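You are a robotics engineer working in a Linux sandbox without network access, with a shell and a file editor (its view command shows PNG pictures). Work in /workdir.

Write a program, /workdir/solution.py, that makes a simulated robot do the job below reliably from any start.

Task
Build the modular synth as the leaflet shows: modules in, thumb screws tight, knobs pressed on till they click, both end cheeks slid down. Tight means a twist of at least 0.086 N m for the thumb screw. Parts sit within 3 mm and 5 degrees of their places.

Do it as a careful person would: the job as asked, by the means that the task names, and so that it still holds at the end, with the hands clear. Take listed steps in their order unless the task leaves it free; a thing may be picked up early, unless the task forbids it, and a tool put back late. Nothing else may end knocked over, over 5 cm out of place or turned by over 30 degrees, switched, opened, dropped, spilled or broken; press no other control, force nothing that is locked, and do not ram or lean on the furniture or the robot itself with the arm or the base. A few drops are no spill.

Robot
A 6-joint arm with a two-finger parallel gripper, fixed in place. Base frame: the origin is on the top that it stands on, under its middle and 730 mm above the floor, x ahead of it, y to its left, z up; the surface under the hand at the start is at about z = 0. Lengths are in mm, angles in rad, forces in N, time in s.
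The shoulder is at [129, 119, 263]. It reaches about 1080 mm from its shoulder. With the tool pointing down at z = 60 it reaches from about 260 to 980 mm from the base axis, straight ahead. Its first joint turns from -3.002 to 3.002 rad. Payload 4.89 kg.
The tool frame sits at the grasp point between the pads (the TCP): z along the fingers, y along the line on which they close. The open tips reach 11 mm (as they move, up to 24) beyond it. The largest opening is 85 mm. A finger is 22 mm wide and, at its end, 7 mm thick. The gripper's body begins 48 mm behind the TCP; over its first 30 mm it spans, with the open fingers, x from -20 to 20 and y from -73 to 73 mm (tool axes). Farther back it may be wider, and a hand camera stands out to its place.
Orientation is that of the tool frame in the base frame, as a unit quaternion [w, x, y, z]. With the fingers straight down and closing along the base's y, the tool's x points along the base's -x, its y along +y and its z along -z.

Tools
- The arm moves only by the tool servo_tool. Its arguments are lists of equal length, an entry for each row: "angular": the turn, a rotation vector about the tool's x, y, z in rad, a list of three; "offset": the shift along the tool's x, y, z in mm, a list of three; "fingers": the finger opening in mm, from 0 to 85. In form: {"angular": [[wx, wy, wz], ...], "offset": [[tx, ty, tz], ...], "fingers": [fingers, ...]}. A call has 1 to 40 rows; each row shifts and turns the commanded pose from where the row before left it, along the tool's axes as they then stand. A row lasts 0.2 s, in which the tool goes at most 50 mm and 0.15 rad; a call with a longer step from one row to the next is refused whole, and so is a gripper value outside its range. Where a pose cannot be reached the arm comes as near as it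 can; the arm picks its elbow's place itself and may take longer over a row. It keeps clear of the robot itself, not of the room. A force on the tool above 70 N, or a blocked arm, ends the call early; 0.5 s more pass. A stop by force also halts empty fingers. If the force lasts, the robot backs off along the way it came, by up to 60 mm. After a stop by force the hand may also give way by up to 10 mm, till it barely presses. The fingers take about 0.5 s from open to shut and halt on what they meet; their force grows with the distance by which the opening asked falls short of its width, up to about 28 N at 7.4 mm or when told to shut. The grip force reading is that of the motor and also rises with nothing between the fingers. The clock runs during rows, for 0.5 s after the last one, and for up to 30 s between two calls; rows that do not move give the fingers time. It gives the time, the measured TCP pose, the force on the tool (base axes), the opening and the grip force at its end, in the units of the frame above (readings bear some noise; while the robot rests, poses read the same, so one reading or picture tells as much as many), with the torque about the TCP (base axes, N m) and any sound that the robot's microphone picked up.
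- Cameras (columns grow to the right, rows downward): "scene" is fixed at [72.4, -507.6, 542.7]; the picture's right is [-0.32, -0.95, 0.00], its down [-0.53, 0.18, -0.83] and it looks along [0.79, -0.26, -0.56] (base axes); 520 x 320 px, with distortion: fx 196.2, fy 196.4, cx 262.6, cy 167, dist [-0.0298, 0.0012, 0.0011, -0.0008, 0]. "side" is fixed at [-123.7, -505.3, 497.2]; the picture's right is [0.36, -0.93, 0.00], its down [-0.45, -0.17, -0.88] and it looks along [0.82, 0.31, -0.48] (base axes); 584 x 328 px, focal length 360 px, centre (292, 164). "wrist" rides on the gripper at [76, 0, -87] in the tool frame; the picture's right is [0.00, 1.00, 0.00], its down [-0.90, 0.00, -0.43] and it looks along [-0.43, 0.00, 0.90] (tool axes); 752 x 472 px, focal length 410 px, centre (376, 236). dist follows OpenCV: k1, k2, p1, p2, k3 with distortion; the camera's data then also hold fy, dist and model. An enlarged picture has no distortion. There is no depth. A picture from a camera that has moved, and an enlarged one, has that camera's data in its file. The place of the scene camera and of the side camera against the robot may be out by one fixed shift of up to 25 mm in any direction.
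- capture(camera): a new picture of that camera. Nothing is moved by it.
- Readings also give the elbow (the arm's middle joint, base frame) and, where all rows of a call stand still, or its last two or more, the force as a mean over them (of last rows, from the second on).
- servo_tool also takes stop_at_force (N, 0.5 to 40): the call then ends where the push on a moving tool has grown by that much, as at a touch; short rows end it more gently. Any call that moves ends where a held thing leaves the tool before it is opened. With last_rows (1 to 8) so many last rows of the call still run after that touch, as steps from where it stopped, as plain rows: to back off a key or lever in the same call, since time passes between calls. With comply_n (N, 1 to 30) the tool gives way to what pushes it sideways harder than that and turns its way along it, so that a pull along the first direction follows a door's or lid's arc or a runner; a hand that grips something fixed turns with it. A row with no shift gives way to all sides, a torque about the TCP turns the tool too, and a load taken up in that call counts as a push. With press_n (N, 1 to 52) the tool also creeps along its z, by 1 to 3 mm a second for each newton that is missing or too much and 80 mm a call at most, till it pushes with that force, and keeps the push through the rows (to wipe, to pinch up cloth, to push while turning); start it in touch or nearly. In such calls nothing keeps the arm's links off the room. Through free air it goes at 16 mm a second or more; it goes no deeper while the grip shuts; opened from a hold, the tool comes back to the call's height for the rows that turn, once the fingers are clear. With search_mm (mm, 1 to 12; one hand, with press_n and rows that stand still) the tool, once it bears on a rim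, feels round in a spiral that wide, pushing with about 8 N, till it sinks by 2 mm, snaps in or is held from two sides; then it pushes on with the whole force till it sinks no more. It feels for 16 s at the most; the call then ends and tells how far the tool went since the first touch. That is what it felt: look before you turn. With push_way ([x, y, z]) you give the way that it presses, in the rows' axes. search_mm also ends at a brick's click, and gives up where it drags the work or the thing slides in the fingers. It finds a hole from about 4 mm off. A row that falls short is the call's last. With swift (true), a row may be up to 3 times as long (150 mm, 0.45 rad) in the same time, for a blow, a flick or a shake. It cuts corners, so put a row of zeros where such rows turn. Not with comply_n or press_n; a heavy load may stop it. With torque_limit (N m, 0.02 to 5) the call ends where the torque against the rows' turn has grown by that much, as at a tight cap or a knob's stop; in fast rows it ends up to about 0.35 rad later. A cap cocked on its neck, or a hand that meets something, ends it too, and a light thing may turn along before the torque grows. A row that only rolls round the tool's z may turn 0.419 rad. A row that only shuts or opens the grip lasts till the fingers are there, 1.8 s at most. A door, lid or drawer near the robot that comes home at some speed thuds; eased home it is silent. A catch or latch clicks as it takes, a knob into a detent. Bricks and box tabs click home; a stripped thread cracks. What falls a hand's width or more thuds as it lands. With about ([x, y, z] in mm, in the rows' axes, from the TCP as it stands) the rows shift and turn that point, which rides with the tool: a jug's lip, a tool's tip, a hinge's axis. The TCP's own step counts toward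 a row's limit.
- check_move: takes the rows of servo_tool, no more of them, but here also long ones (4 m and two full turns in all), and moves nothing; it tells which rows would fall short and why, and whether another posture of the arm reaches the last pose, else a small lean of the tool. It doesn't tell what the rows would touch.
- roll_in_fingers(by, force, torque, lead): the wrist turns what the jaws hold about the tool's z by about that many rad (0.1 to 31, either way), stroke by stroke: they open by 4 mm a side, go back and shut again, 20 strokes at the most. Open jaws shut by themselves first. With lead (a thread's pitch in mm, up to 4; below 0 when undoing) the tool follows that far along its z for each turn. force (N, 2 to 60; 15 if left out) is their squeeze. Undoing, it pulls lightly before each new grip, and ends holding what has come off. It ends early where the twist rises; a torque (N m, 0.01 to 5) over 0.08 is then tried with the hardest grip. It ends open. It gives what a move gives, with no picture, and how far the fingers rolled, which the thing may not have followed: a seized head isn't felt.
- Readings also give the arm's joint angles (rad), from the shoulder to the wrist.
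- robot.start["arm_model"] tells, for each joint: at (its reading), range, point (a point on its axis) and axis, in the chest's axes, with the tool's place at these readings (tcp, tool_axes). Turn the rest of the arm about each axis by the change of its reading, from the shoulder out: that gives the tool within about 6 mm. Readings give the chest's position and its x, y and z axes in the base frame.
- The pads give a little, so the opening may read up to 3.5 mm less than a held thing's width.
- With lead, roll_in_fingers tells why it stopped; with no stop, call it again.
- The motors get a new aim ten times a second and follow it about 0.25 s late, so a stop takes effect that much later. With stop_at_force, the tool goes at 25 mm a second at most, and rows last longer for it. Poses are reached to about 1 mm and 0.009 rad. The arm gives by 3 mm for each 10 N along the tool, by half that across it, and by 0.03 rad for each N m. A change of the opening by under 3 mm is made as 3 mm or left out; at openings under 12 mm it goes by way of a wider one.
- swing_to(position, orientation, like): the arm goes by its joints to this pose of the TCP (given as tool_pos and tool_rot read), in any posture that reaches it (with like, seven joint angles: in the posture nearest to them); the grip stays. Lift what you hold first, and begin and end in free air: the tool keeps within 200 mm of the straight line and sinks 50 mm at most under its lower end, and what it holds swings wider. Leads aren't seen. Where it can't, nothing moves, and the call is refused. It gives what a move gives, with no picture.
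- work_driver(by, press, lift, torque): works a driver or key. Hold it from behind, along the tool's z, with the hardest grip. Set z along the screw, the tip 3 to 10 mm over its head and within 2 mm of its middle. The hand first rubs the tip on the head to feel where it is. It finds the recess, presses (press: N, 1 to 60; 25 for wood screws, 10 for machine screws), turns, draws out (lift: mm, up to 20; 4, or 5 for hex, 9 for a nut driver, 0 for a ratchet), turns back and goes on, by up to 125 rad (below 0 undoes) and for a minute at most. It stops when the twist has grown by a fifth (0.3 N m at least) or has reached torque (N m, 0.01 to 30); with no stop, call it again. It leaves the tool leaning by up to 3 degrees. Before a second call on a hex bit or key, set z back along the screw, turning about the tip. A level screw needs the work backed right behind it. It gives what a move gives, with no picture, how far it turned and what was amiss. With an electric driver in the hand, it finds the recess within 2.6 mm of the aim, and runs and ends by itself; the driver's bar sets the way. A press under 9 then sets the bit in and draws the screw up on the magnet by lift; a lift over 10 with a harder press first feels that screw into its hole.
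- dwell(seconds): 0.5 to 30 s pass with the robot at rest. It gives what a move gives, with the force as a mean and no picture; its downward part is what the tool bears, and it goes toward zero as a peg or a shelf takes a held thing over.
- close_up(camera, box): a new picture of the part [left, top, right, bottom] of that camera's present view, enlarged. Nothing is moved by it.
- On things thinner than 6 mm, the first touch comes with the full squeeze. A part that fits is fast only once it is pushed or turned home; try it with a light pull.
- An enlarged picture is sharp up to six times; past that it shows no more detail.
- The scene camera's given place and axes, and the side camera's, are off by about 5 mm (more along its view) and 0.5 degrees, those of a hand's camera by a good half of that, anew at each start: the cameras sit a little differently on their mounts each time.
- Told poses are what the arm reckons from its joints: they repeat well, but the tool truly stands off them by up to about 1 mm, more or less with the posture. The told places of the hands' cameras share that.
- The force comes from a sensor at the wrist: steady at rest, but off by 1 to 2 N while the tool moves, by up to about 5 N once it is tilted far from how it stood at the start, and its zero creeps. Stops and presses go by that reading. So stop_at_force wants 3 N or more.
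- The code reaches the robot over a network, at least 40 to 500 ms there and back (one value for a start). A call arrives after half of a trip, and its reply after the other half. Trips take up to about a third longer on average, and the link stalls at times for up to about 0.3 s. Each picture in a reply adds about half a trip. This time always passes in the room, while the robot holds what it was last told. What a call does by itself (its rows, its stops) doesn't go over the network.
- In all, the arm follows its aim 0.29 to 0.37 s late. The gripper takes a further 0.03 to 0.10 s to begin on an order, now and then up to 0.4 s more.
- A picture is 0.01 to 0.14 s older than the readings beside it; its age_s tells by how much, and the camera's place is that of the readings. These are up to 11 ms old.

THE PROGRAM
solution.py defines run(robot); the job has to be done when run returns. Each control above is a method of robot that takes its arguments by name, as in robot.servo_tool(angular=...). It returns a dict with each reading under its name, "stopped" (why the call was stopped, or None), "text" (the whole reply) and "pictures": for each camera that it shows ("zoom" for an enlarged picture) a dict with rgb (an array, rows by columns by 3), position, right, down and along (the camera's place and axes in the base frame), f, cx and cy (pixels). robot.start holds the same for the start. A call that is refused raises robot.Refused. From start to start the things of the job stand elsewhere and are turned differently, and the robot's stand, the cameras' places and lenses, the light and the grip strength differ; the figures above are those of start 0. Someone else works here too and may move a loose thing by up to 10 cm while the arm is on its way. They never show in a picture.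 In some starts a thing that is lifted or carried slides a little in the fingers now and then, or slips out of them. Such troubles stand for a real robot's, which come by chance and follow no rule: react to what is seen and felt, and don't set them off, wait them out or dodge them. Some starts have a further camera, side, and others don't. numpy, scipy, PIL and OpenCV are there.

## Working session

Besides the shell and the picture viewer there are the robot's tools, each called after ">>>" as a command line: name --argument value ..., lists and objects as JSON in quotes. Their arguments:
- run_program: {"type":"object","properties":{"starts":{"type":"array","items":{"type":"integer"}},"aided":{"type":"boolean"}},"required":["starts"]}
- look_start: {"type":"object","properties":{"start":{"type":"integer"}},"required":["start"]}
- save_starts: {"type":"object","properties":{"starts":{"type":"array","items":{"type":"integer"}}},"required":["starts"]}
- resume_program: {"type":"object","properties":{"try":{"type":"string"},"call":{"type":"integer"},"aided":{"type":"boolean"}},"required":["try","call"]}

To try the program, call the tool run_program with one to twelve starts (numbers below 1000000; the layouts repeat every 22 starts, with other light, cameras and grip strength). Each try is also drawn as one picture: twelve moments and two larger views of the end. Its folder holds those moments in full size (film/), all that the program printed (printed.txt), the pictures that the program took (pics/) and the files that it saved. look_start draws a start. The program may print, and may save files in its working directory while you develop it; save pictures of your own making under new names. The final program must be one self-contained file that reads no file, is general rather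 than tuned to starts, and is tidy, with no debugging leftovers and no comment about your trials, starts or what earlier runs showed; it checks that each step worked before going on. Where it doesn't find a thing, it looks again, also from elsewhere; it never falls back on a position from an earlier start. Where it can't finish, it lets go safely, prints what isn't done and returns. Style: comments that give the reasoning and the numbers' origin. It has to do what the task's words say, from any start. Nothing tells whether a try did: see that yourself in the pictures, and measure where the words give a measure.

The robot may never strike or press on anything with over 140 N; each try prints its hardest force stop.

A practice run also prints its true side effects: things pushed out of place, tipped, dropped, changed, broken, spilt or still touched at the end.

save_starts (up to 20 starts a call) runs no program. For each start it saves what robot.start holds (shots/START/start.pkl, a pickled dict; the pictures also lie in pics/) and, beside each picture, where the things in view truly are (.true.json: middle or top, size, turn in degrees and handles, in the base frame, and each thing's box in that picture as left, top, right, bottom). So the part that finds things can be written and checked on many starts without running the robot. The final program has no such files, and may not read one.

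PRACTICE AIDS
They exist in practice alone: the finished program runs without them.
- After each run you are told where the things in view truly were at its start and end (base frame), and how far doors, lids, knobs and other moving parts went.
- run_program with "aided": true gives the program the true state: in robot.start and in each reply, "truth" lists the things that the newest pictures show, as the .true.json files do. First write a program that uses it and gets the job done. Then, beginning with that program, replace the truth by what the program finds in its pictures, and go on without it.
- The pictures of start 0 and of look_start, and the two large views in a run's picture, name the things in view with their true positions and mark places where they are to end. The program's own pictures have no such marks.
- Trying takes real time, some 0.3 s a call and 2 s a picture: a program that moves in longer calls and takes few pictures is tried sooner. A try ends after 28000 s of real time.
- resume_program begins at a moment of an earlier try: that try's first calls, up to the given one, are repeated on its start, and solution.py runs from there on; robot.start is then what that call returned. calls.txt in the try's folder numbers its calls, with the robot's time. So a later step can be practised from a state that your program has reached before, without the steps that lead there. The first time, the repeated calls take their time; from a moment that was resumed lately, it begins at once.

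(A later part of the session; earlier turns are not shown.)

```bash
cd /workdir && cat src/10_geometry.py src/20_shapes.py
```

```text
import collections
import contextlib
import copy
import functools
import heapq
import itertools

import cv2
import numpy as np
from scipy import ndimage, optimize, spatial
from scipy.spatial.transform import Rotation

X, Y, Z = np.eye(3)
DEG = np.pi / 180


class Trouble(Exception):
    """A step did not work. The message says which, and what was seen or felt."""


class Lost(Trouble):
    """A thing is not where it was last seen."""


class Blocked(Trouble):
    """The arm cannot get to where it is sent."""


# ------------------------------------------------------------------------------------------------
# Poses: 4 x 4 matrices, lengths in mm
# ------------------------------------------------------------------------------------------------

def pose(axes=np.eye(3), place=(0, 0, 0)):
    matrix = np.eye(4)
    matrix[:3, :3], matrix[:3, 3] = axes, place
    return matrix


def shift(place):
    return pose(place=place)


def turn(vector):
    return pose(Rotation.from_rotvec(vector).as_matrix())


def flat(x, y, yaw, z=0.0):
    """The pose of a thing that stands level."""
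    return shift((x, y, z)) @ turn(yaw * Z)


def inverse(frame):
    return pose(frame[:3, :3].T, -frame[:3, :3].T @ frame[:3, 3])


def apply(frame, points):
    return np.asarray(points, float) @ frame[:3, :3].T + frame[:3, 3]


def unit(vectors):
    return vectors / np.maximum(np.linalg.norm(vectors, axis=-1, keepdims=True), 1e-9)


def yaw_of(frame):
    return np.arctan2(frame[1, 0], frame[0, 0])


def heading(angle):
    return np.array([np.cos(angle), np.sin(angle), 0.0])


def turn_between(first, second):
    """The rotation vector from one pose to another, in the first one's axes."""
    return Rotation.from_matrix(first[:3, :3].T @ second[:3, :3]).as_rotvec()


def distance(first, second):
    return np.linalg.norm(first[:3, 3] - second[:3, 3])


def downward(yaw, pitch=0.0, roll=0.0):
    """Tool axes with the fingers down and the camera looking towards yaw.

    A positive pitch swings the fingertips back towards the camera's side, which puts the camera on top.
    """
    return turn(yaw * Z) @ pose(np.diag([-1.0, 1.0, -1.0])) @ turn(pitch * Y) @ turn(roll * X)


class Kinematics:
    """The arm in closed form: a turning base, three parallel joints and two more at the wrist."""

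    def __init__(self, start):
        model = start["arm_model"]
        points, axes = np.array(model["point"]), np.array(model["axis"])
        tcp, across = np.array(model["tcp"]), axes[1]
        wrist = points[6] + axes[6] * ((points[5] - points[6]) @ axes[6])
        self.shoulder = points[0] + start["chest position"]
        self.upper, self.fore, self.link = (
            np.linalg.norm(np.cross(far - near, across))
            for near, far in ((points[1], points[3]), (points[3], points[4]), (points[4], wrist)))
        self.sideways = (wrist - points[0]) @ across
        self.tool = np.linalg.norm(tcp - wrist)
        self.ranges = np.delete(model["range"], 2, axis=0)     # the third entry is a dummy joint

    def chain(self, joints):
        """The tool's pose, the elbow, the forearm's end and the arm's sideways direction."""
        base, lift, bend, pitch, swing, roll = joints
        out, across = heading(base), heading(base + np.pi / 2)
        elbow = self.shoulder + self.upper * (np.sin(lift) * out + np.cos(lift) * Z)
        end = elbow + self.fore * (np.sin(lift + bend) * out + np.cos(lift + bend) * Z)
        frame = turn(base * Z) @ turn((lift + bend - pitch) * Y)
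        wrist = end + self.link * frame[:3, 0] + self.sideways * across
        frame = frame @ turn((np.pi / 2 - swing) * X) @ downward(-roll)
        return pose(frame[:3, :3], wrist + self.tool * frame[:3, 2]), elbow, end, across

    def solve(self, tool):
        """Joint angles for a tool pose in the start's posture, or None if there are none to spare."""
        along = tool[:3, 2]
        wrist = tool[:3, 3] - self.tool * along - self.shoulder
        radius = np.hypot(wrist[0], wrist[1])
        if radius < 1.2 * self.sideways:
            return None
        base = np.arctan2(wrist[1], wrist[0]) - np.arcsin(self.sideways / radius)
        out, across = heading(base), heading(base + np.pi / 2)
        swing = np.arccos(np.clip(along @ across, -1, 1))
        lean = np.arctan2(-along @ out, -along[2])
        ahead, up = wrist @ out - self.link * np.cos(lean), wrist[2] + self.link * np.sin(lean)
        cosine = (ahead ** 2 + up ** 2 - self.upper ** 2 - self.fore ** 2) / (2 * self.upper * self.fore)
        if abs(cosine) > 1 or np.sin(swing) < 0.3:
            return None
        bend = np.arccos(cosine)
        lift = np.arctan2(ahead, up) - np.arctan2(self.fore * np.sin(bend), self.upper + self.fore * cosine)
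        back = -(np.cos(lean) * out - np.sin(lean) * Z)
        roll = np.arctan2(np.cross(along, back) @ tool[:3, 0], back @ tool[:3, 0])
        joints = np.array([base, lift, bend, lift + bend - lean, swing, roll])
        # The elbow needs more room than the rest: nearly straight, it swings far for a millimetre, and
        # folded, it brings the wrist against the shoulder.
        spare = np.array([0.05, 0.05, 0.13, 0.05, 0.05, 0.08])
        inside = (joints > self.ranges[:, 0] + spare) & (joints < self.ranges[:, 1] - spare)
        return joints if inside.all() else None


# ------------------------------------------------------------------------------------------------
# Shapes: the kit's parts and the hand, as measured in close pictures from several sides
# ------------------------------------------------------------------------------------------------

def box(xs, ys, zs, is_round=False):
    low, high = np.sort([xs, ys, zs]).T
    return [*(low + high) / 2, *(high - low) / 2, is_round]


def rod(radius, zs, x=0.0, y=0.0):
    return box((x - radius, x + radius), (y - radius, y + radius), zs, True)


def span(half):
    return -half, half


def line(first, second, step=3.0):
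    """Edge samples are rows of a point and the edge's direction there."""
    first, second = np.array(first, float), np.array(second, float)
    count = max(1, round(np.linalg.norm(second - first) / step))
    points = first + np.outer((np.arange(count) + 0.5) / count, second - first)
    return np.c_[points, np.tile(unit(second - first), (count, 1))]


def path(corners, step=3.0):
    return np.vstack([line(first, second, step) for first, second in zip(corners, corners[1:])])


def oblong(xs, ys, z, step=3.0):
    return path([(xs[i], ys[j], z) for i, j in ((0, 0), (1, 0), (1, 1), (0, 1), (0, 0))], step)


def circle(radius, z, x=0.0, y=0.0, count=16):
    angles = (np.arange(count) + 0.5) * 2 * np.pi / count
    cos, sin = np.cos(angles), np.sin(angles)
    return np.c_[x + radius * cos, y + radius * sin, np.full(count, z), -sin, cos, np.zeros(count)]


class Shape:
    """Solids (boxes and rods along z) for touching and hiding, and the edges that a camera sees.

    Some outlines depend on the line of sight: flanks lists (radius, from, to) for round things, and
    rounding is the radius of the edges of a block that shows no sharp edge but its silhouette.
    """

    def __init__(self, solids, edges=(np.zeros((0, 6)),), flanks=(), rounding=0.0):
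        self.solids = solids = np.array(solids, float)
        self.middles, self.halves, self.is_round = solids[:, :3], solids[:, 3:6], solids[:, 6] > 0
        self.edges, self.flanks, self.rounding = np.vstack(edges), flanks, rounding
        self.low, self.high = (self.middles - self.halves).min(axis=0), (self.middles + self.halves).max(axis=0)
        self.middle, self.radius = (self.low + self.high) / 2, np.linalg.norm(self.high - self.low) / 2

    def gap(self, points):
        """The distance from each point to the nearest solid, below zero inside."""
        offsets = np.abs(points[:, None] - self.middles)
        beyond = offsets - self.halves
        radial = np.hypot(offsets[..., 0], offsets[..., 1]) - self.halves[:, 0]
        beyond[..., 0] = np.where(self.is_round, radial, beyond[..., 0])
        beyond[..., 1] = np.where(self.is_round, -np.inf, beyond[..., 1])
        outside = np.linalg.norm(np.maximum(beyond, 0), axis=2)
        return (outside + np.minimum(beyond.max(axis=2), 0)).min(axis=1)

    def hides(self, eye, points, swell):
        """Which points lie behind the solids, grown by swell, as seen from eye."""
        rays, start, halves = (points - eye)[:, None] + 1e-9, eye - self.middles, self.halves + swell
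        first, second = (-halves - start) / rays, (halves - start) / rays
        enter, leave = np.minimum(first, second).max(axis=2), np.maximum(first, second).min(axis=2)
        square = (rays[..., :2] ** 2).sum(axis=2)
        nearest = -(rays[..., :2] * start[:, :2]).sum(axis=2) / square
        chord = nearest ** 2 - ((start[:, :2] ** 2).sum(axis=1) - halves[:, 0] ** 2) / square
        chord = np.where(self.is_round, np.sign(chord) * np.sqrt(np.abs(chord)), np.inf)
        enter, leave = np.maximum(enter, nearest - chord), np.minimum(leave, nearest + chord)
        return (np.maximum(enter, 0) < np.minimum(leave, 1)).any(axis=1)

    def outline(self, eye):
        """The edge samples that the shape itself does not hide from eye."""
        edges = [self.edges]
        for radius, low, high in self.flanks:
            reach = np.hypot(eye[0], eye[1])
            for side in (-1, 1) if reach > 2 * radius else ():
                x, y, _ = radius * heading(np.arctan2(eye[1], eye[0]) + side * np.arccos(radius / reach))
                edges.append(line((x, y, low), (x, y, high), step=0.8))
        for along, first, second in (np.roll(np.eye(3), roll, axis=0) for roll in range(3) if self.rounding):
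            core = self.halves[0] - self.rounding
            for one, other in itertools.product((first, -first), (second, -second)):
                middle = self.middles[0] + (one + other) * core
                if (one @ (eye - middle)) * (other @ (eye - middle)) < 0:
                    out = unit(np.cross(along, eye - middle))
                    middle = middle + self.rounding * out * np.sign(out @ (one + other))
                    edges.append(line(middle - along * core, middle + along * core, step=2))
        edges = np.vstack(edges)
        return edges[~self.hides(eye, edges[:, :3], -0.25 - 0.3 * self.rounding)]

    def skin(self, index, step):
        """Points about step apart all over one solid."""
        half = self.halves[index]
        axes = [np.linspace(-size, size, int(np.ceil(2 * size / step)) + 1) for size in half]
        points = np.stack(np.meshgrid(*axes), axis=-1).reshape(-1, 3)
        points = points[(np.abs(points) > half - 1e-6).any(axis=1)]
        if self.is_round[index]:
            points[:, :2] *= half[0] / np.maximum(np.hypot(points[:, :1], points[:, 1:2]), half[0])
        return points + self.middles[index]

    def points(self):
        return np.vstack([self.skin(index, max(self.radius / 7, 4)) for index in range(len(self.solids))])


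# The skiff: x along its rails, y towards the rear rail, which has the threaded holes.
BAYS = (-76.95, -25.65, 25.65, 76.95)
RAIL_TOP, RAIL_END, FLOOR_TOP = 52.0, 106.7, 7.0
HOLE_Y, SHAFT_Y, JACK = 58.9, 25.0, (16.0, -51.0)
SKIFF = Shape(
    [box(span(RAIL_END), span(68.8), (0, RAIL_TOP)), box(span(124), span(69), (0, FLOOR_TOP)),
     box(span(113.2), span(24), (0, 49.5))],
    [oblong(span(RAIL_END), (side * 51.2, side * 68.8), RAIL_TOP) for side in (-1, 1)]
    + [circle(1.9, RAIL_TOP, x, HOLE_Y, count=10) for x in BAYS])

# A module: a can under a panel with a handle and two shafts. Its y is the skiff's once it is seated.
PANEL_TOP, PANEL_THICK = 28.0, 2.0
MODULE = Shape(
    [box(span(25.15), span(64.2), (PANEL_TOP - PANEL_THICK, PANEL_TOP)), box(span(22), span(50), (0, 26.5)),
     box(span(6), span(11), (27, 47.5))]
    + [rod(radius, (27, top), 0, y) for y in span(SHAFT_Y) for radius, top in ((3, 43), (5.5, 31))]
    + [rod(4, (27, 30.7), x, JACK[1]) for x in span(JACK[0])],
    [oblong(span(25.15), span(64.2), PANEL_TOP)]
    + [circle(radius, PANEL_TOP, 0, y, count=24) for y in span(SHAFT_Y) for radius in (10.6, 12.5)]
    + [circle(2.5, PANEL_TOP, 0, y, count=10) for y in span(HOLE_Y)]
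    + [circle(radius, 30.7, x, JACK[1], count=10) for x in span(JACK[0]) for radius in (1.6, 3.9)])
MODULE_SEATED = RAIL_TOP - (PANEL_TOP - PANEL_THICK)


@functools.cache
def skiff_with(modules):
    """The skiff and its first modules as one shape, for their panels hide most of its own edges."""
    offsets = [np.array([x, 0, MODULE_SEATED, 0, 0, 0, 0]) for x in BAYS[:modules]]
    return Shape(np.vstack([SKIFF.solids, *(MODULE.solids + offset for offset in offsets)]),
                 [SKIFF.edges, *(MODULE.edges + offset[:6] for offset in offsets)])


# An end cheek: its slot opens downward and towards -x.
CHEEK_HALF, CHEEK_TOP, SLOT_HALF = 8.0, 56.0, 21.0
CHEEK = Shape(
    [box(span(CHEEK_HALF), span(68.8), (0.4, CHEEK_TOP - 0.4))],
    [line((-CHEEK_HALF, y, 0), (-CHEEK_HALF, y, 44), step=2) for y in span(SLOT_HALF)]
    + [line((-6.5, y, CHEEK_TOP - 0.7), (6.5, y, CHEEK_TOP - 0.7), step=0.7) for y in span(68.7)], rounding=1.5)

# A thumb screw stands on its tip: shank, collar and knurled head.
SCREW = Shape(
    [rod(1.8, (0, 10.5)), rod(4.9, (10, 14.5)), rod(7.9, (14, 23.8))],
    [circle(7.9, 14, count=32), circle(7.7, 23.8, count=32), circle(4.9, 10, count=20), circle(0.85, 0, count=8)],
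    [(1.8, 1.5, 10), (4.9, 10, 14), (7.9, 14, 23.5)])

KNOB_TOP = 17.0
KNOB = Shape(
    [rod(9.5, (0, 15.4)), rod(8, (15, KNOB_TOP))],
    [circle(9.5, 0, count=32), circle(9.5, 15.4, count=32), circle(8, KNOB_TOP, count=32)],
    [(9.5, 0, 15.4)])

# A wooden strip, in whose holes screws may stand.
STRIP_TOP, STRIP_HOLES = 18.0, (-75.0, -25.0, 25.0, 75.0)
STRIP = Shape(
    [box(span(100), span(17.8), (0, STRIP_TOP))],
    [oblong(span(100), span(17.8), STRIP_TOP)] + [circle(2.5, STRIP_TOP, x, count=8) for x in STRIP_HOLES])

# A leaflet's sheet, from the middle of its lower edge. It leans back by 30 degrees on a hollow stand.
LEAFLET_HALF, LEAFLET_LENGTH, LEAFLET_LEAN, LEAFLET_FOOT = 210.0, 304.0, 30 * DEG, 195.0
LEAFLET = Shape(
    [box(span(LEAFLET_HALF), (-4, 0), (0, LEAFLET_LENGTH)), box(span(LEAFLET_HALF - 20), (-100, 0), (0, LEAFLET_LENGTH))],
    [path([(x, 0, z) for x, z in ((-LEAFLET_HALF, LEAFLET_LENGTH), (-LEAFLET_HALF, 0), (LEAFLET_HALF, 0),
                                  (LEAFLET_HALF, LEAFLET_LENGTH))], step=8)])

PAD_HALF, PAD_THICK = 11.0, 7.0


def tip_depth(opening):
    """How far the fingertips reach beyond the TCP. They swing on links of 57 mm, farthest near 10 mm."""
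    return 24 - 57.15 + np.sqrt(57.15 ** 2 - (opening / 2 - 4.9) ** 2)


class Hand:
    """The gripper, its camera and the last wrist joint in the tool frame, at one opening."""

    def __init__(self, opening):
        tip, inner = tip_depth(opening), opening / 2
        # Each solid with the room that it has to keep and the spacing of the points that stand for it.
        parts = [(box(span(20), span(40), (-95, -46)), 5, 15), (rod(38, (-135, -78)), 6, 14),
                 (rod(40, (-200, -135)), 10, 20), (box((36, 99), span(13), (-120, -83)), 6, 12),
                 (box((-56, -36), span(20), (-126, -82)), 6, 14)]
        for side in (-1, 1):
            def finger(half, near, far, zs):
                return box(span(half), (side * near, side * far), zs)
            parts += [(finger(PAD_HALF, inner, inner + PAD_THICK, (tip - 37.5, tip)), 0.7, 5),
                      (finger(7.5, inner + PAD_THICK, inner + 13.5, (tip - 40, tip - 4.5)), 1.2, 6),
                      (finger(14, inner, inner + 33, (tip - 58, tip - 39)), 3, 10),
                      (finger(15, 35, 62 + opening / 8, (-85, tip - 55)), 5, 15)]
        self.shape = Shape([solid for solid, _, _ in parts])
        skins = [self.shape.skin(index, step) for index, (_, _, step) in enumerate(parts)]
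        self.points = np.vstack(skins)
        self.room = np.concatenate([np.full(len(skin), part[1]) for skin, part in zip(skins, parts)])
        # What can come between the camera and the work: the fingers, with their links' front edges.
        self.fingers = Shape([solid for solid, _, _ in parts[5:]])


@functools.cache
def hand_at(opening):
    return Hand(opening)


class Thing:
    """A named shape at a pose."""

    def __init__(self, name, shape, frame):
        self.name, self.shape, self.frame = name, shape, frame

    def at(self, frame):
        return Thing(self.name, self.shape, frame)

    @property
    def middle(self):
        return apply(self.frame, self.shape.middle)

    def gap(self, points):
        return self.shape.gap(apply(inverse(self.frame), points))

    def hides(self, eye, points, swell):
        into = inverse(self.frame)
        return self.shape.hides(apply(into, eye), apply(into, points), swell)

    def outline(self, eye):
        edges = self.shape.outline(apply(inverse(self.frame), eye))
        return apply(self.frame, edges[:, :3]), edges[:, 3:] @ self.frame[:3, :3].T
```

```bash
cd /workdir && cat src/30_fit.py
```

```text
# ------------------------------------------------------------------------------------------------
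# Measuring: a shape's edges are laid on the edges in pictures
# ------------------------------------------------------------------------------------------------

class Lens:
    """What all pictures share: the camera's error on its mount, and the table's colour as it shows."""

    def __init__(self):
        self.error, self.table = np.eye(4), np.zeros(3)


class Picture:
    def __init__(self, data, lens, tool, opening, carried=None):
        axes = Rotation.from_matrix(np.array([data["right"], data["down"], data["along"]]).T).as_matrix()
        self.told, self.lens, self.tool = pose(axes, data["position"]), lens, tool
        self.focal, self.centre = data["f"], np.array([data["cx"], data["cy"]])
        self.size = np.array(data["rgb"].shape[1::-1])
        # In logarithms, dim light and a colour cast are only offsets. The 10 tames the grain in black.
        self.shades = cv2.GaussianBlur(np.log(data["rgb"].astype(np.float32) + 10), (0, 0), 0.7)
        # What rides with the camera and blocks its view.
        self.blinds = [Thing("fingers", hand_at(round(opening)).fingers, tool)] + [carried] * (carried is not None)

    @property
    def camera(self):
        return self.told @ self.lens.error

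    @property
    def eye(self):
        return self.camera[:3, 3]

    def of_carried(self):
        """The same picture, for measuring what the hand carries rather than what lies behind it."""
        picture = copy.copy(self)
        picture.blinds = self.blinds[:1]
        return picture

    def project(self, points):
        local = apply(inverse(self.camera), points)
        return self.centre + self.focal * local[..., :2] / np.maximum(local[..., 2:], 1e-3)

    def sample(self, points, image=None):
        """The image's values where the points show; NaN outside of it."""
        pixels = self.project(points).astype(np.float32) - 0.5    # OpenCV counts from pixel middles
        image = self.shades if image is None else image
        values = cv2.remap(image, pixels.reshape(len(pixels), -1, 2), None, cv2.INTER_LINEAR,
                           borderMode=cv2.BORDER_CONSTANT, borderValue=(np.nan,) * 4)
        return values.reshape(pixels.shape[:-1] + image.shape[2:])

    def tints(self):
        """Red over green, blue over green, and brightness."""
        mixing = np.array([[1, -1, 0], [0, -1, 1], [1 / 3] * 3], np.float32)
        return cv2.GaussianBlur(self.shades, (0, 0), 0.8) @ mixing.T

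    def likeness(self, colour, points=None):
        """From 1 where a pixel, or a point, has the colour to 0 where it is well beyond its spread."""
        tints = self.tints if points is None else self.sample(points, self.tints)
        middle, spread = np.float32(self.lens.table + colour[0]), np.float32(colour[1])
        return 1 / (1 + (((tints - middle) / spread) ** 2).sum(axis=-1) ** 3)

    def silhouette(self, thing, margin):
        """A mask of the pixels that a thing covers, grown by margin pixels."""
        mask = np.zeros(self.size[::-1], np.uint8)
        for index, half in enumerate(thing.shape.halves):
            points = apply(thing.frame, thing.shape.skin(index, min(half.max() / 2, 20)))
            points = points[(points - self.eye) @ self.camera[:3, 2] > 20]
            if len(points):
                cv2.fillConvexPoly(mask, cv2.convexHull(np.int32(self.project(points))), 1)
        return cv2.dilate(mask, np.ones((2 * margin + 1,) * 2, np.uint8)) > 0

    def shows(self, points, thing, others):
        """Which points on or near a thing are within the picture and not behind anything else."""
        pixels = self.project(points)
        seen = ((pixels > 3) & (pixels < self.size - 3)).all(axis=1)
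        for blind in self.blinds:
            seen[seen] = ~blind.hides(self.eye, points[seen], 0.6)
        seen[seen] = in_sight(self.eye, points[seen], thing, others)
        return seen


def in_sight(eye, points, thing, others):
    seen, sight = np.ones(len(points), bool), unit(thing.middle - eye)
    for other in others:
        offset = other.middle - eye
        if offset @ offset - (offset @ sight) ** 2 < (other.shape.radius + thing.shape.radius) ** 2:
            seen[seen] = ~other.hides(eye, points[seen], -0.25)
    return seen


class Trace:
    """What one picture shows across each visible bit of a thing's edges, within reach mm of them."""

    def __init__(self, thing, picture, others, reach):
        points, along = thing.outline(picture.eye)
        across = np.cross(unit(points - picture.eye), along)
        keep = picture.shows(points, thing, others) & (np.linalg.norm(across, axis=1) > 0.25)
        self.picture, self.points, self.across = picture, points[keep], unit(across[keep])
        pixel = np.linalg.norm(thing.middle - picture.eye) / picture.focal
        # An edge is found to under a pixel; the shapes themselves are true to about 0.15 mm.
        self.noise = max(0.6 * pixel, 0.15)
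        step = max(0.7 * pixel, 0.08)
        self.steps = np.arange(-int(reach / step) - 3, int(reach / step) + 4) * step
        self.peaks = self.places = np.zeros((0, len(self.steps)))
        if keep.any():
            lines = self.points[:, None] + self.steps[:, None] * self.across[:, None]
            shades = np.mean([picture.sample(lines + pixel * aside * along[keep, None]) for aside in (-1.5, 0, 1.5)], 0)
            slope = np.nan_to_num(np.linalg.norm(np.gradient(shades, axis=1), axis=2)) * pixel / step
            before, after = np.roll(slope, 1, axis=1), np.roll(slope, -1, axis=1)
            is_peak = (slope > before) & (slope >= after)
            is_peak[:, [0, 1, -2, -1]] = False
            # Grain and soft shadows stay under 0.02 a pixel; the faintest true edges have about 0.04.
            self.peaks = is_peak * slope ** 4 / (slope ** 4 + 0.035 ** 4) * (1 - 0.3 / (1 + 8 * slope))
            self.places = self.steps + step * (after - before) / np.where(is_peak, 4 * slope - 2 * (before + after), np.inf)

    def score(self, moves, blur):
        """How much edge lies under the samples for each row of moves, which shifts each one across."""
        nearness = np.exp(-0.5 * ((self.steps[:, None] - self.steps) / max(blur, self.noise)) ** 2)
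        spread = (self.peaks[:, None] * nearness).max(axis=2)
        index = np.rint((moves - self.steps[0]) / (self.steps[1] - self.steps[0])).astype(int)
        inside = (index >= 0) & (index < len(self.steps))
        return (spread[np.arange(len(spread)), index * inside] * inside).sum(axis=1)

    def nearest(self, moves, blur):
        """For each sample, shifted across by its move: where the best edge near it is, and its weight."""
        weights = self.peaks * np.exp(-0.5 * ((self.places - moves[:, None]) / blur) ** 2)
        best = np.arange(len(weights)), weights.argmax(axis=1)
        return self.places[best], weights[best]


def twisted(frame, pivot, twist):
    """A pose shifted by twist[:3] and turned about the pivot by twist[3:], in the base's axes."""
    return shift(pivot + twist[:3]) @ turn(twist[3:]) @ shift(-pivot) @ frame


def twists_along(frame, shifts, turns):
    """Six twists: shifts along a frame's axes and turns about them, of the given sizes."""
    return np.kron(np.eye(2), frame[:3, :3].T) * np.r_[shifts, turns][:, None]


def settle(traces, slopes, start):
    """Least squares on the nearest edges, from start. Each unknown is expected within about 1."""
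    unknowns = start
    for blur in (3.0, 2.5, 2.0, 1.5, 1.5):
        matrix, vector = np.eye(len(start)), np.zeros(len(start))
        for trace, slope in zip(traces, slopes):
            places, weights = trace.nearest(slope @ unknowns, blur * trace.noise)
            # Neighbouring samples share their errors, so ten of them count as one.
            weighted = slope.T * weights / trace.noise ** 2 / 10
            matrix, vector = matrix + weighted @ slope, vector + weighted @ places
        unknowns = np.linalg.solve(matrix, vector)
    return unknowns


def borne_out(thing, pictures, others):
    """For each visible bit of a thing's edges, from 0 to 1: how clearly a picture shows it there."""
    traces = [Trace(thing, picture, others, 1.0) for picture in pictures]
    return np.concatenate([trace.nearest(np.zeros(len(trace.points)), 2 * trace.noise)[1] for trace in traces])


def support(thing, pictures, others):
    """About 0.6 to 0.9 where a thing is, under 0.3 where it is not or where little of it is visible."""
    weights = borne_out(thing, pictures, others)
    return weights.sum() / max(len(weights), 30)


def fit(thing, pictures, others, twists, pivot=None, reach=6.0):
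    """The thing moved to where its edges match best.

    It may move along each of the twists by up to its length, which shifts edges by about reach.
    The first three are searched on a grid, coarse and then fine, and then all are settled.
    """
    pivot, twists = thing.middle if pivot is None else pivot, np.array(twists)
    searched = min(3, len(twists))
    grid = np.stack(np.meshgrid(*[np.linspace(-1, 1, 13)] * searched), axis=-1).reshape(-1, searched)
    for scale in (1.0, 0.3, 0.0):
        traces = [Trace(thing, picture, others, max(1.6 * reach * scale, 1.5)) for picture in pictures]
        traces = [trace for trace in traces if len(trace.points)]
        if not traces:
            break
        slopes = [np.c_[trace.across, np.cross(trace.points - pivot, trace.across)] @ twists.T for trace in traces]
        unknowns = np.zeros(len(twists))
        if scale:
            scores = sum(trace.score(scale * grid @ slope[:, :searched].T, scale * reach / 7)
                         for trace, slope in zip(traces, slopes))
            # Among equal matches, the least move wins.
            unknowns[:searched] = scale * grid[np.argmax(scores * (1 - 0.02 * (grid ** 2).sum(axis=1)))]
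        if scale < 1:
            unknowns = settle(traces, slopes, unknowns)
        thing = thing.at(twisted(thing.frame, pivot, unknowns @ twists))
    return thing


def fit_resting(thing, pictures, others, reach=6.0):
    """Fit a thing that can only slide and spin on what it rests on."""
    twists = [[reach, 0, 0, 0, 0, 0], [0, reach, 0, 0, 0, 0]]
    if not thing.shape.flanks or abs(thing.frame[2, 2]) < 0.9:
        twists.append([0, 0, 0, 0, 0, min(reach / thing.shape.radius, 0.35)])
    return fit(thing, pictures, others, twists, reach=reach)


def fit_held(thing, picture, pads):
    """Fit a thing between the pads, which leave it free only to slide and to swing about their middle.

    One view tells depth poorly, so the thing is taken to sit as it did unless a slide fits clearly better.
    """
    def twists(slide, swing):
        x, y, z, about_x, about_y, about_z = twists_along(picture.tool, (slide, 0.4, 0.6 * slide), (0.006, swing, 0.006))
        return [x, z, about_y, y, about_x, about_z]

    def rated(guess):
        fitted = fit(guess, [picture], [], twists(1.2, 0.02), pads, reach=2)
        return support(fitted, [picture], []), fitted

    # Each step of swing moves the far end by about 3 mm.
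    step = 3 / thing.shape.radius
    swung = [thing.at(twisted(thing.frame, pads, np.r_[0, 0, 0, turns * step * picture.tool[:3, 1]])) for turns in range(-2, 3)]
    stayed = rated(thing)
    slid = max((rated(fit(guess, [picture], [], twists(5, step), pads, reach=6)) for guess in swung), key=lambda pair: pair[0])
    return slid if slid[0] > stayed[0] + 0.06 else stayed


def calibrate(lens, skiff, pictures, others):
    """Find the camera's error on its mount from several views of the skiff, which is returned refitted.

    The error is the same in the camera's axes for all views, while the skiff's is the same in the
    base's axes; turning and tilting the hand between the views tells the two apart.
    """
    # Each view alone first: the skiff as it seems to stand there is where its edges are to be sought.
    seeming = [fit(skiff, [picture], others, twists_along(picture.camera, (8, 8, 12), (0.01,) * 3), reach=8)
               for picture in pictures]
    traces = [Trace(view, picture, others, 1.5) for view, picture in zip(seeming, pictures)]
    found = []
    for view, trace in zip(seeming, traces):
        places, weights = trace.nearest(np.zeros(len(trace.points)), 2 * trace.noise)
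        into = inverse(trace.picture.camera)
        found.append((apply(inverse(view.frame), trace.points),
                      apply(into, trace.points + places[:, None] * trace.across),
                      trace.across @ into[:3, :3].T, np.sqrt(weights / 10) / trace.noise))
    # The expected sizes: the task gives the camera's, and the table is within a millimetre of z = 0.
    sizes = np.array([4, 4, 4, 0.005, 0.005, 0.005, 20, 20, 0.5, 0.001, 0.001, 0.1])

    def poses(unknowns):
        values = unknowns * sizes
        return shift(values[:3]) @ turn(values[3:6]), twisted(skiff.frame, skiff.middle, values[6:])

    def misses(unknowns):
        error, frame = poses(unknowns)
        rows = [((apply(inverse(picture.told @ error) @ frame, model) - seen) * across).sum(axis=1) * weight
                for picture, (model, seen, across, weight) in zip(pictures, found)]
        return np.concatenate([*rows, unknowns])

    lens.error, frame = poses(optimize.least_squares(misses, np.zeros(12), loss="soft_l1").x)
    return skiff.at(frame)
```

```bash
cd /workdir && cat src/40_survey.py
```

```text
# ------------------------------------------------------------------------------------------------
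# Finding: colours, seen from several sides and laid on level maps, tell where to measure
# ------------------------------------------------------------------------------------------------

# A colour is a middle and a spread of Picture.tints. Taken against the table's, the two hues stay
# within a few hundredths under any light; the brightness varies with shadow and gloss.
COLOURS = {
    "table": ((0.005, 0, -0.25), (0.06, 0.115, 1.1)),
    "strip": ((0.085, -0.09, 0), (0.05, 0.09, 0.7)),
    "oscillator": ((-0.13, 0.24, 0.4), (0.08, 0.12, 0.75)),
    "filter": ((-0.11, 0.22, -1.0), (0.1, 0.14, 0.55)),
    "envelope": ((-0.07, 0.07, 0.35), (0.05, 0.09, 0.5)),
    "amplifier": ((-0.72, 0.26, -0.5), (0.4, 0.2, 0.8)),
    "cheek": ((0.15, 0, -0.7), (0.1, 0.18, 0.7)),
    "screw": ((0.13, -0.85, -0.3), (0.25, 0.5, 1.3)),
    "red knob": ((0.8, 0.15, -0.4), (0.45, 0.3, 1.0)),
    "yellow knob": ((0.08, -0.85, -0.2), (0.25, 0.5, 1.3)),
    "blue knob": ((-0.52, 0.72, -0.3), (0.3, 0.35, 1.0)),
    "white knob": ((-0.1, 0.18, 0.25), (0.08, 0.13, 0.75)),
}

# The leaflet's order, bay by bay, with the knobs that match each module's rings.
MODULES = ("oscillator", "filter", "envelope", "amplifier")
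KNOBS = ("red knob", "yellow knob", "blue knob", "white knob")
GOLDEN = ("screw", "yellow knob")

# A true part has a merit of 0.35 to 0.7. What is over FAINT is worth a closer look.
FAINT, SURE = 0.17, 0.35

# The maps cover what the arm can reach in front of it and to its right, where the work is laid out.
CELL = 2.0
MAP_X, MAP_Y = np.arange(40, 1240, CELL), np.arange(-800, 200, CELL)


def level(z, coarse=1):
    return np.stack(np.meshgrid(MAP_X[::coarse], MAP_Y[::coarse], [z]), axis=-1)[:, :, 0]


def matches(field, halves, count, is_round=False, yaws=None):
    """The best places for a patch that is high in the field and low round it: (score, x, y, yaw)."""
    size = int((np.hypot(*halves) + 14) / CELL)
    x, y = np.meshgrid(*[np.arange(-size, size + 1) * CELL] * 2)
    best, best_yaw = np.full(field.shape, -1.0, np.float32), np.zeros(field.shape)
    for yaw in [0.0] if is_round else np.arange(0, 180, 4) * DEG if yaws is None else yaws:
        along, across = x * np.cos(yaw) + y * np.sin(yaw), y * np.cos(yaw) - x * np.sin(yaw)
        beyond = np.hypot(x, y) - halves[0] if is_round else np.maximum(abs(along) - halves[0], abs(across) - halves[1])
        inside, around = beyond < 0, (beyond > 3) & (beyond < 11)
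        score = cv2.filter2D(field, -1, inside / inside.sum() - around / around.sum(), borderType=cv2.BORDER_CONSTANT)
        best_yaw[score > best] = yaw
        best = np.maximum(best, score)
    found = []
    for _ in range(count):
        row, column = np.unravel_index(best.argmax(), best.shape)
        found.append((best[row, column], MAP_X[column], MAP_Y[row], best_yaw[row, column]))
        cv2.circle(best, (column, row), int(max(0.7 * max(halves), 18) / CELL), -1, -1)
    return found


class Survey:
    """Pictures from high up. Pixels that are explained are struck out, so they cannot mislead."""

    def __init__(self, pictures):
        self.pictures = pictures
        self.open = [~np.any([picture.silhouette(blind, 4) for blind in picture.blinds], axis=0) for picture in pictures]
        self.struck = []
        self.wood = [picture.likeness(COLOURS["table"]) for picture in pictures]

    def strike(self, thing, margin=2):
        self.struck.append(thing)
        for picture, mask in zip(self.pictures, self.open):
            mask &= ~picture.silhouette(thing, margin)

    def votes(self, images, points):
        """For each point, the sum of the images over the open pixels that show it, and their number."""
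        both = [np.nan_to_num(picture.sample(points, np.dstack([image * mask, mask]).astype(np.float32)))
                for picture, image, mask in zip(self.pictures, images, self.open)]
        return np.moveaxis(np.sum(both, axis=0), -1, 0)

    def field(self, name, z):
        """A map of the share of views that see a colour at height z. Only true heights line up."""
        images = [picture.likeness(COLOURS[name]) for picture in self.pictures] if name else [1 - wood for wood in self.wood]
        yes, views = self.votes(images, level(z))
        return yes / (views + 0.3)


class Room:
    """What stands round the work: two walls, the leaflet, and whatever else is on the table."""

    def __init__(self, survey):
        yes, views = survey.votes(survey.wood, level(0))
        bare = ndimage.binary_opening(yes > 0.45 * views + 0.1, iterations=3)
        labels = ndimage.label(bare)[0]
        bare = labels == np.bincount(labels[bare]).argmax()
        # The table stands in a corner. The floor beside it is wooden too, but seems to end nearer.
        self.far = np.percentile(np.where(bare, MAP_X, -np.inf).max(axis=1)[bare.any(axis=1)], 75)
        self.side = np.percentile(np.where(bare.T, MAP_Y, np.inf).min(axis=1)[bare.any(axis=0)], 10)
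        for picture, mask in zip(survey.pictures, survey.open):
            rays = np.dstack([*np.meshgrid(*[(np.arange(size) + 0.5 - centre) / picture.focal for size, centre
                                             in zip(picture.size, picture.centre)]), np.ones(mask.shape)]) @ picture.camera[:3, :3].T
            ground = picture.eye - rays * picture.eye[2] / np.minimum(rays[..., 2:], -1e-6)
            mask &= (ground[..., 0] < self.far - 3) & (ground[..., 1] > self.side + 3)
        self.leaflet = self.find_leaflet(survey)
        self.bare, self.heights, self.explained = bare, np.zeros(level(0, 2).shape[:2]), []

    def find_leaflet(self, survey):
        """The leaflet stands with its foot against the side wall. Its lower edge runs along x."""
        field = survey.field(None, 0) * (MAP_Y < self.side + LEAFLET_FOOT + 40)[:, None]
        _, x, y, _ = matches(field, (LEAFLET_HALF, LEAFLET_FOOT / 2), 1, yaws=[0.0])[0]
        # The table behind it is in shadow and may pass for a part of it, so its edges decide.
        guesses = [Thing("leaflet", LEAFLET, shift((x + aside, self.side + LEAFLET_FOOT, 0)) @ turn(LEAFLET_LEAN * X))
                   for aside in (-70, 0, 70)]
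        leaflet = max((fit(guess, survey.pictures, [], [[40, 0, 0, 0, 0, 0], [0, 20, 0, 0, 0, 0]], reach=30) for guess in guesses),
                      key=lambda fitted: support(fitted, survey.pictures, []))
        survey.strike(leaflet, 4)
        survey.strike(Thing("foot", Shape([box(span(LEAFLET_HALF), (-LEAFLET_FOOT, 0), (0, 2))]), shift(leaflet.frame[:3, 3])), 4)
        return leaflet

    def note_clutter(self, survey):
        """Heights of what is left unexplained. Where any view sees the table through a place, it is empty."""
        yes, views = survey.votes(survey.wood, level(0))
        standing = ndimage.binary_opening((yes < 0.3) & (views > 0.9), np.ones((2, 2)))[::2, ::2]
        # A known thing's dark shadow is no clutter.
        self.explained = [thing for thing in survey.struck if thing.shape is not LEAFLET]
        for thing in self.explained:
            standing[standing] = thing.gap(level(thing.middle[2], 2)[standing]) > 10
        for z in [*range(10, 60, 10), *range(60, 281, 20)]:
            self.heights[standing] = z + 12
            standing &= survey.votes(survey.wood, level(z, 2))[0] < 0.3
        self.heights = ndimage.maximum_filter(self.heights, 5)

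    def height(self, points):
        cells = np.rint((points[:, 1::-1] - (MAP_Y[0], MAP_X[0])) / (2 * CELL)).astype(int)
        return self.heights[tuple(np.clip(cells, 0, np.array(self.heights.shape) - 1).T)]


def paint(thing, pictures, others):
    """How well a thing's silhouette agrees with the patch of its colour, from 0 to 1."""
    area = coloured = both = 0.0
    steps = np.linspace(-1, 1, 26) * (thing.shape.radius + 4)
    for picture in pictures:
        sight = unit(thing.middle - picture.eye)
        across = unit(np.cross(sight, picture.camera[:3, 1]))
        points = (thing.middle + steps[:, None, None] * across + steps[:, None] * np.cross(sight, across)).reshape(-1, 3)
        points = points[picture.shows(points, thing, others)]
        if len(points):
            behind = points + 2 * (points - picture.eye)
            inside = thing.hides(picture.eye, behind, 0)
            like = picture.likeness(COLOURS[thing.name], points) * thing.hides(picture.eye, behind, 6)
            area, coloured, both = area + inside.sum(), coloured + like.sum(), both + like[inside].sum()
    return both ** 2 / max(area * coloured, 100)


def merit(thing, pictures, others):
    return support(thing, pictures, others) * paint(thing, pictures, others)


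def turned_round(thing):
    return thing.at(thing.frame @ turn(np.pi * Z))


def lead_over(thing, rival, pictures, others):
    """By how many edge samples a pose beats a rival one. Chance bears out about 0.3 of any edge."""
    return (borne_out(thing, pictures, others) - 0.3).sum() - (borne_out(rival, pictures, others) - 0.3).sum()


def find_skiff(survey, shape):
    """The skiff is the largest patch of anything but wood. Which end is which is left open."""
    found = []
    for _, x, y, yaw in matches(survey.field(None, 40) ** 3, (112, 69), 4):
        skiff = fit_resting(Thing("skiff", shape, flat(x, y, yaw)), survey.pictures, [], reach=18)
        found.append((support(skiff, survey.pictures, []), skiff))
    return max(found, key=lambda pair: pair[0])


def hole_depth(skiff, pictures):
    """How much darker than the rail the holes show. The pins on the other rail are about as bright."""
    depths = []
    for picture, x in itertools.product(pictures, BAYS):
        shades = picture.sample(apply(skiff.frame, [(x + aside, HOLE_Y, RAIL_TOP) for aside in (0, -7, 7)]))
        depths.append(shades[1:].mean() - shades[0].mean())
    return np.nanmedian(depths)


LYING = turn(np.pi / 2 * Y)


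def small_poses(name, x, y, strip):
    """The ways in which a knob or a screw can rest with its bulk at x, y."""
    if name != "screw":
        return [Thing(name, KNOB, flat(x, y, 0))]
    frames = [flat(x, y, yaw, 8) @ LYING @ shift(-18 * Z) for yaw in np.arange(0, 360, 20) * DEG]
    if strip is not None:
        holes = [strip.frame @ shift((along, 0, STRIP_TOP - 10)) for along in STRIP_HOLES]
        frames += [hole for hole in holes if np.hypot(hole[0, 3] - x, hole[1, 3] - y) < 20]
    return [Thing(name, SCREW, frame) for frame in frames]


def best_of(guesses, pictures, others, reach, tries=3):
    """Fit the guesses whose colour agrees best, and return the best one with its merit."""
    guesses = sorted(guesses, key=lambda guess: -paint(guess, pictures, others))[:tries]
    fitted = [fit_resting(guess, pictures, others, reach) for guess in guesses]
    return max(((merit(thing, pictures, others), thing) for thing in fitted), key=lambda pair: pair[0])


def either_end(part, pictures, others):
    """A module or a cheek fitted the right way round, with its merit.

    Each picture is fitted by itself, for the arm's pose is told wrongly by up to 1 mm, anew in each.
    """
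    lead = 0.0
    for picture in pictures:
        seen = fit_resting(part, [picture], others, 8)
        ends = [fit_resting(end, [picture], others, 2) for end in (seen, turned_round(seen))]
        lead += lead_over(*ends, [picture], others)
    seen = ends[0] if lead > 0 else ends[1]
    return merit(seen, pictures[-1:], others), seen


def colour_middle(name, point, picture):
    """The middle of the patch of a part's colour that shows nearest to a point, at the point's height."""
    steps = np.stack(np.meshgrid(*[np.arange(-14.0, 15)] * 2, [0.0]), axis=-1).reshape(-1, 3)
    for _ in range(4):
        like = np.nan_to_num(picture.likeness(COLOURS[name], point + steps))
        point = point + like @ steps / (like.sum() + 1)
    return point


def find_large(survey, name, others):
    """The best match for a module, a cheek or the strip, with its merit."""
    shape, z, halves = {"cheek": (CHEEK, 35, (8, 69)), "strip": (STRIP, 18, (100, 18))}.get(name, (MODULE, 28, (25, 64)))
    guesses = [Thing(name, shape, flat(x, y, yaw)) for _, x, y, yaw in matches(survey.field(name, z) ** 2, halves, 2)]
    return best_of(guesses, survey.pictures, others, 12)


def find_small(name, x, y, strip, pictures, others):
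    """The best match for a knob or a screw near x, y. Brass and yellow differ in shape alone."""
    names = GOLDEN if name in GOLDEN else [name]
    return max((best_of(small_poses(name, x, y, strip), pictures, others, 4) for name in names), key=lambda pair: pair[0])


def find_parts(survey, wanted, others):
    """The strip, if there is one, and what may be the wanted parts, the likeliest first."""
    found = []
    for name in (name for name in wanted if name in (*MODULES, "cheek")):
        worth, part = find_large(survey, name, others + [part for _, part in found])
        if worth > FAINT:
            found.append((worth, part))
            survey.strike(part, 3)
    worth, strip = find_large(survey, "strip", others + [part for _, part in found])
    strip = strip if worth > FAINT else None
    others = others + [part for _, part in found] + [strip] * (strip is not None)
    for name, count in collections.Counter(GOLDEN[0] if name in GOLDEN else name for name in wanted).items():
        for score, x, y, _ in matches(survey.field(name, 9), (8, 8), count + 2, True) if name in ("screw", *KNOBS) else ():
            worth, part = find_small(name, x, y, strip, survey.pictures, others) if score > 0.2 else (0, None)
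            if worth > FAINT:
                found.append((worth, part))
    parts = [part for _, part in sorted(found, key=lambda pair: -pair[0])]
    for thing in parts + [strip] * (strip is not None):
        survey.strike(thing, 3)
    return strip, parts
```

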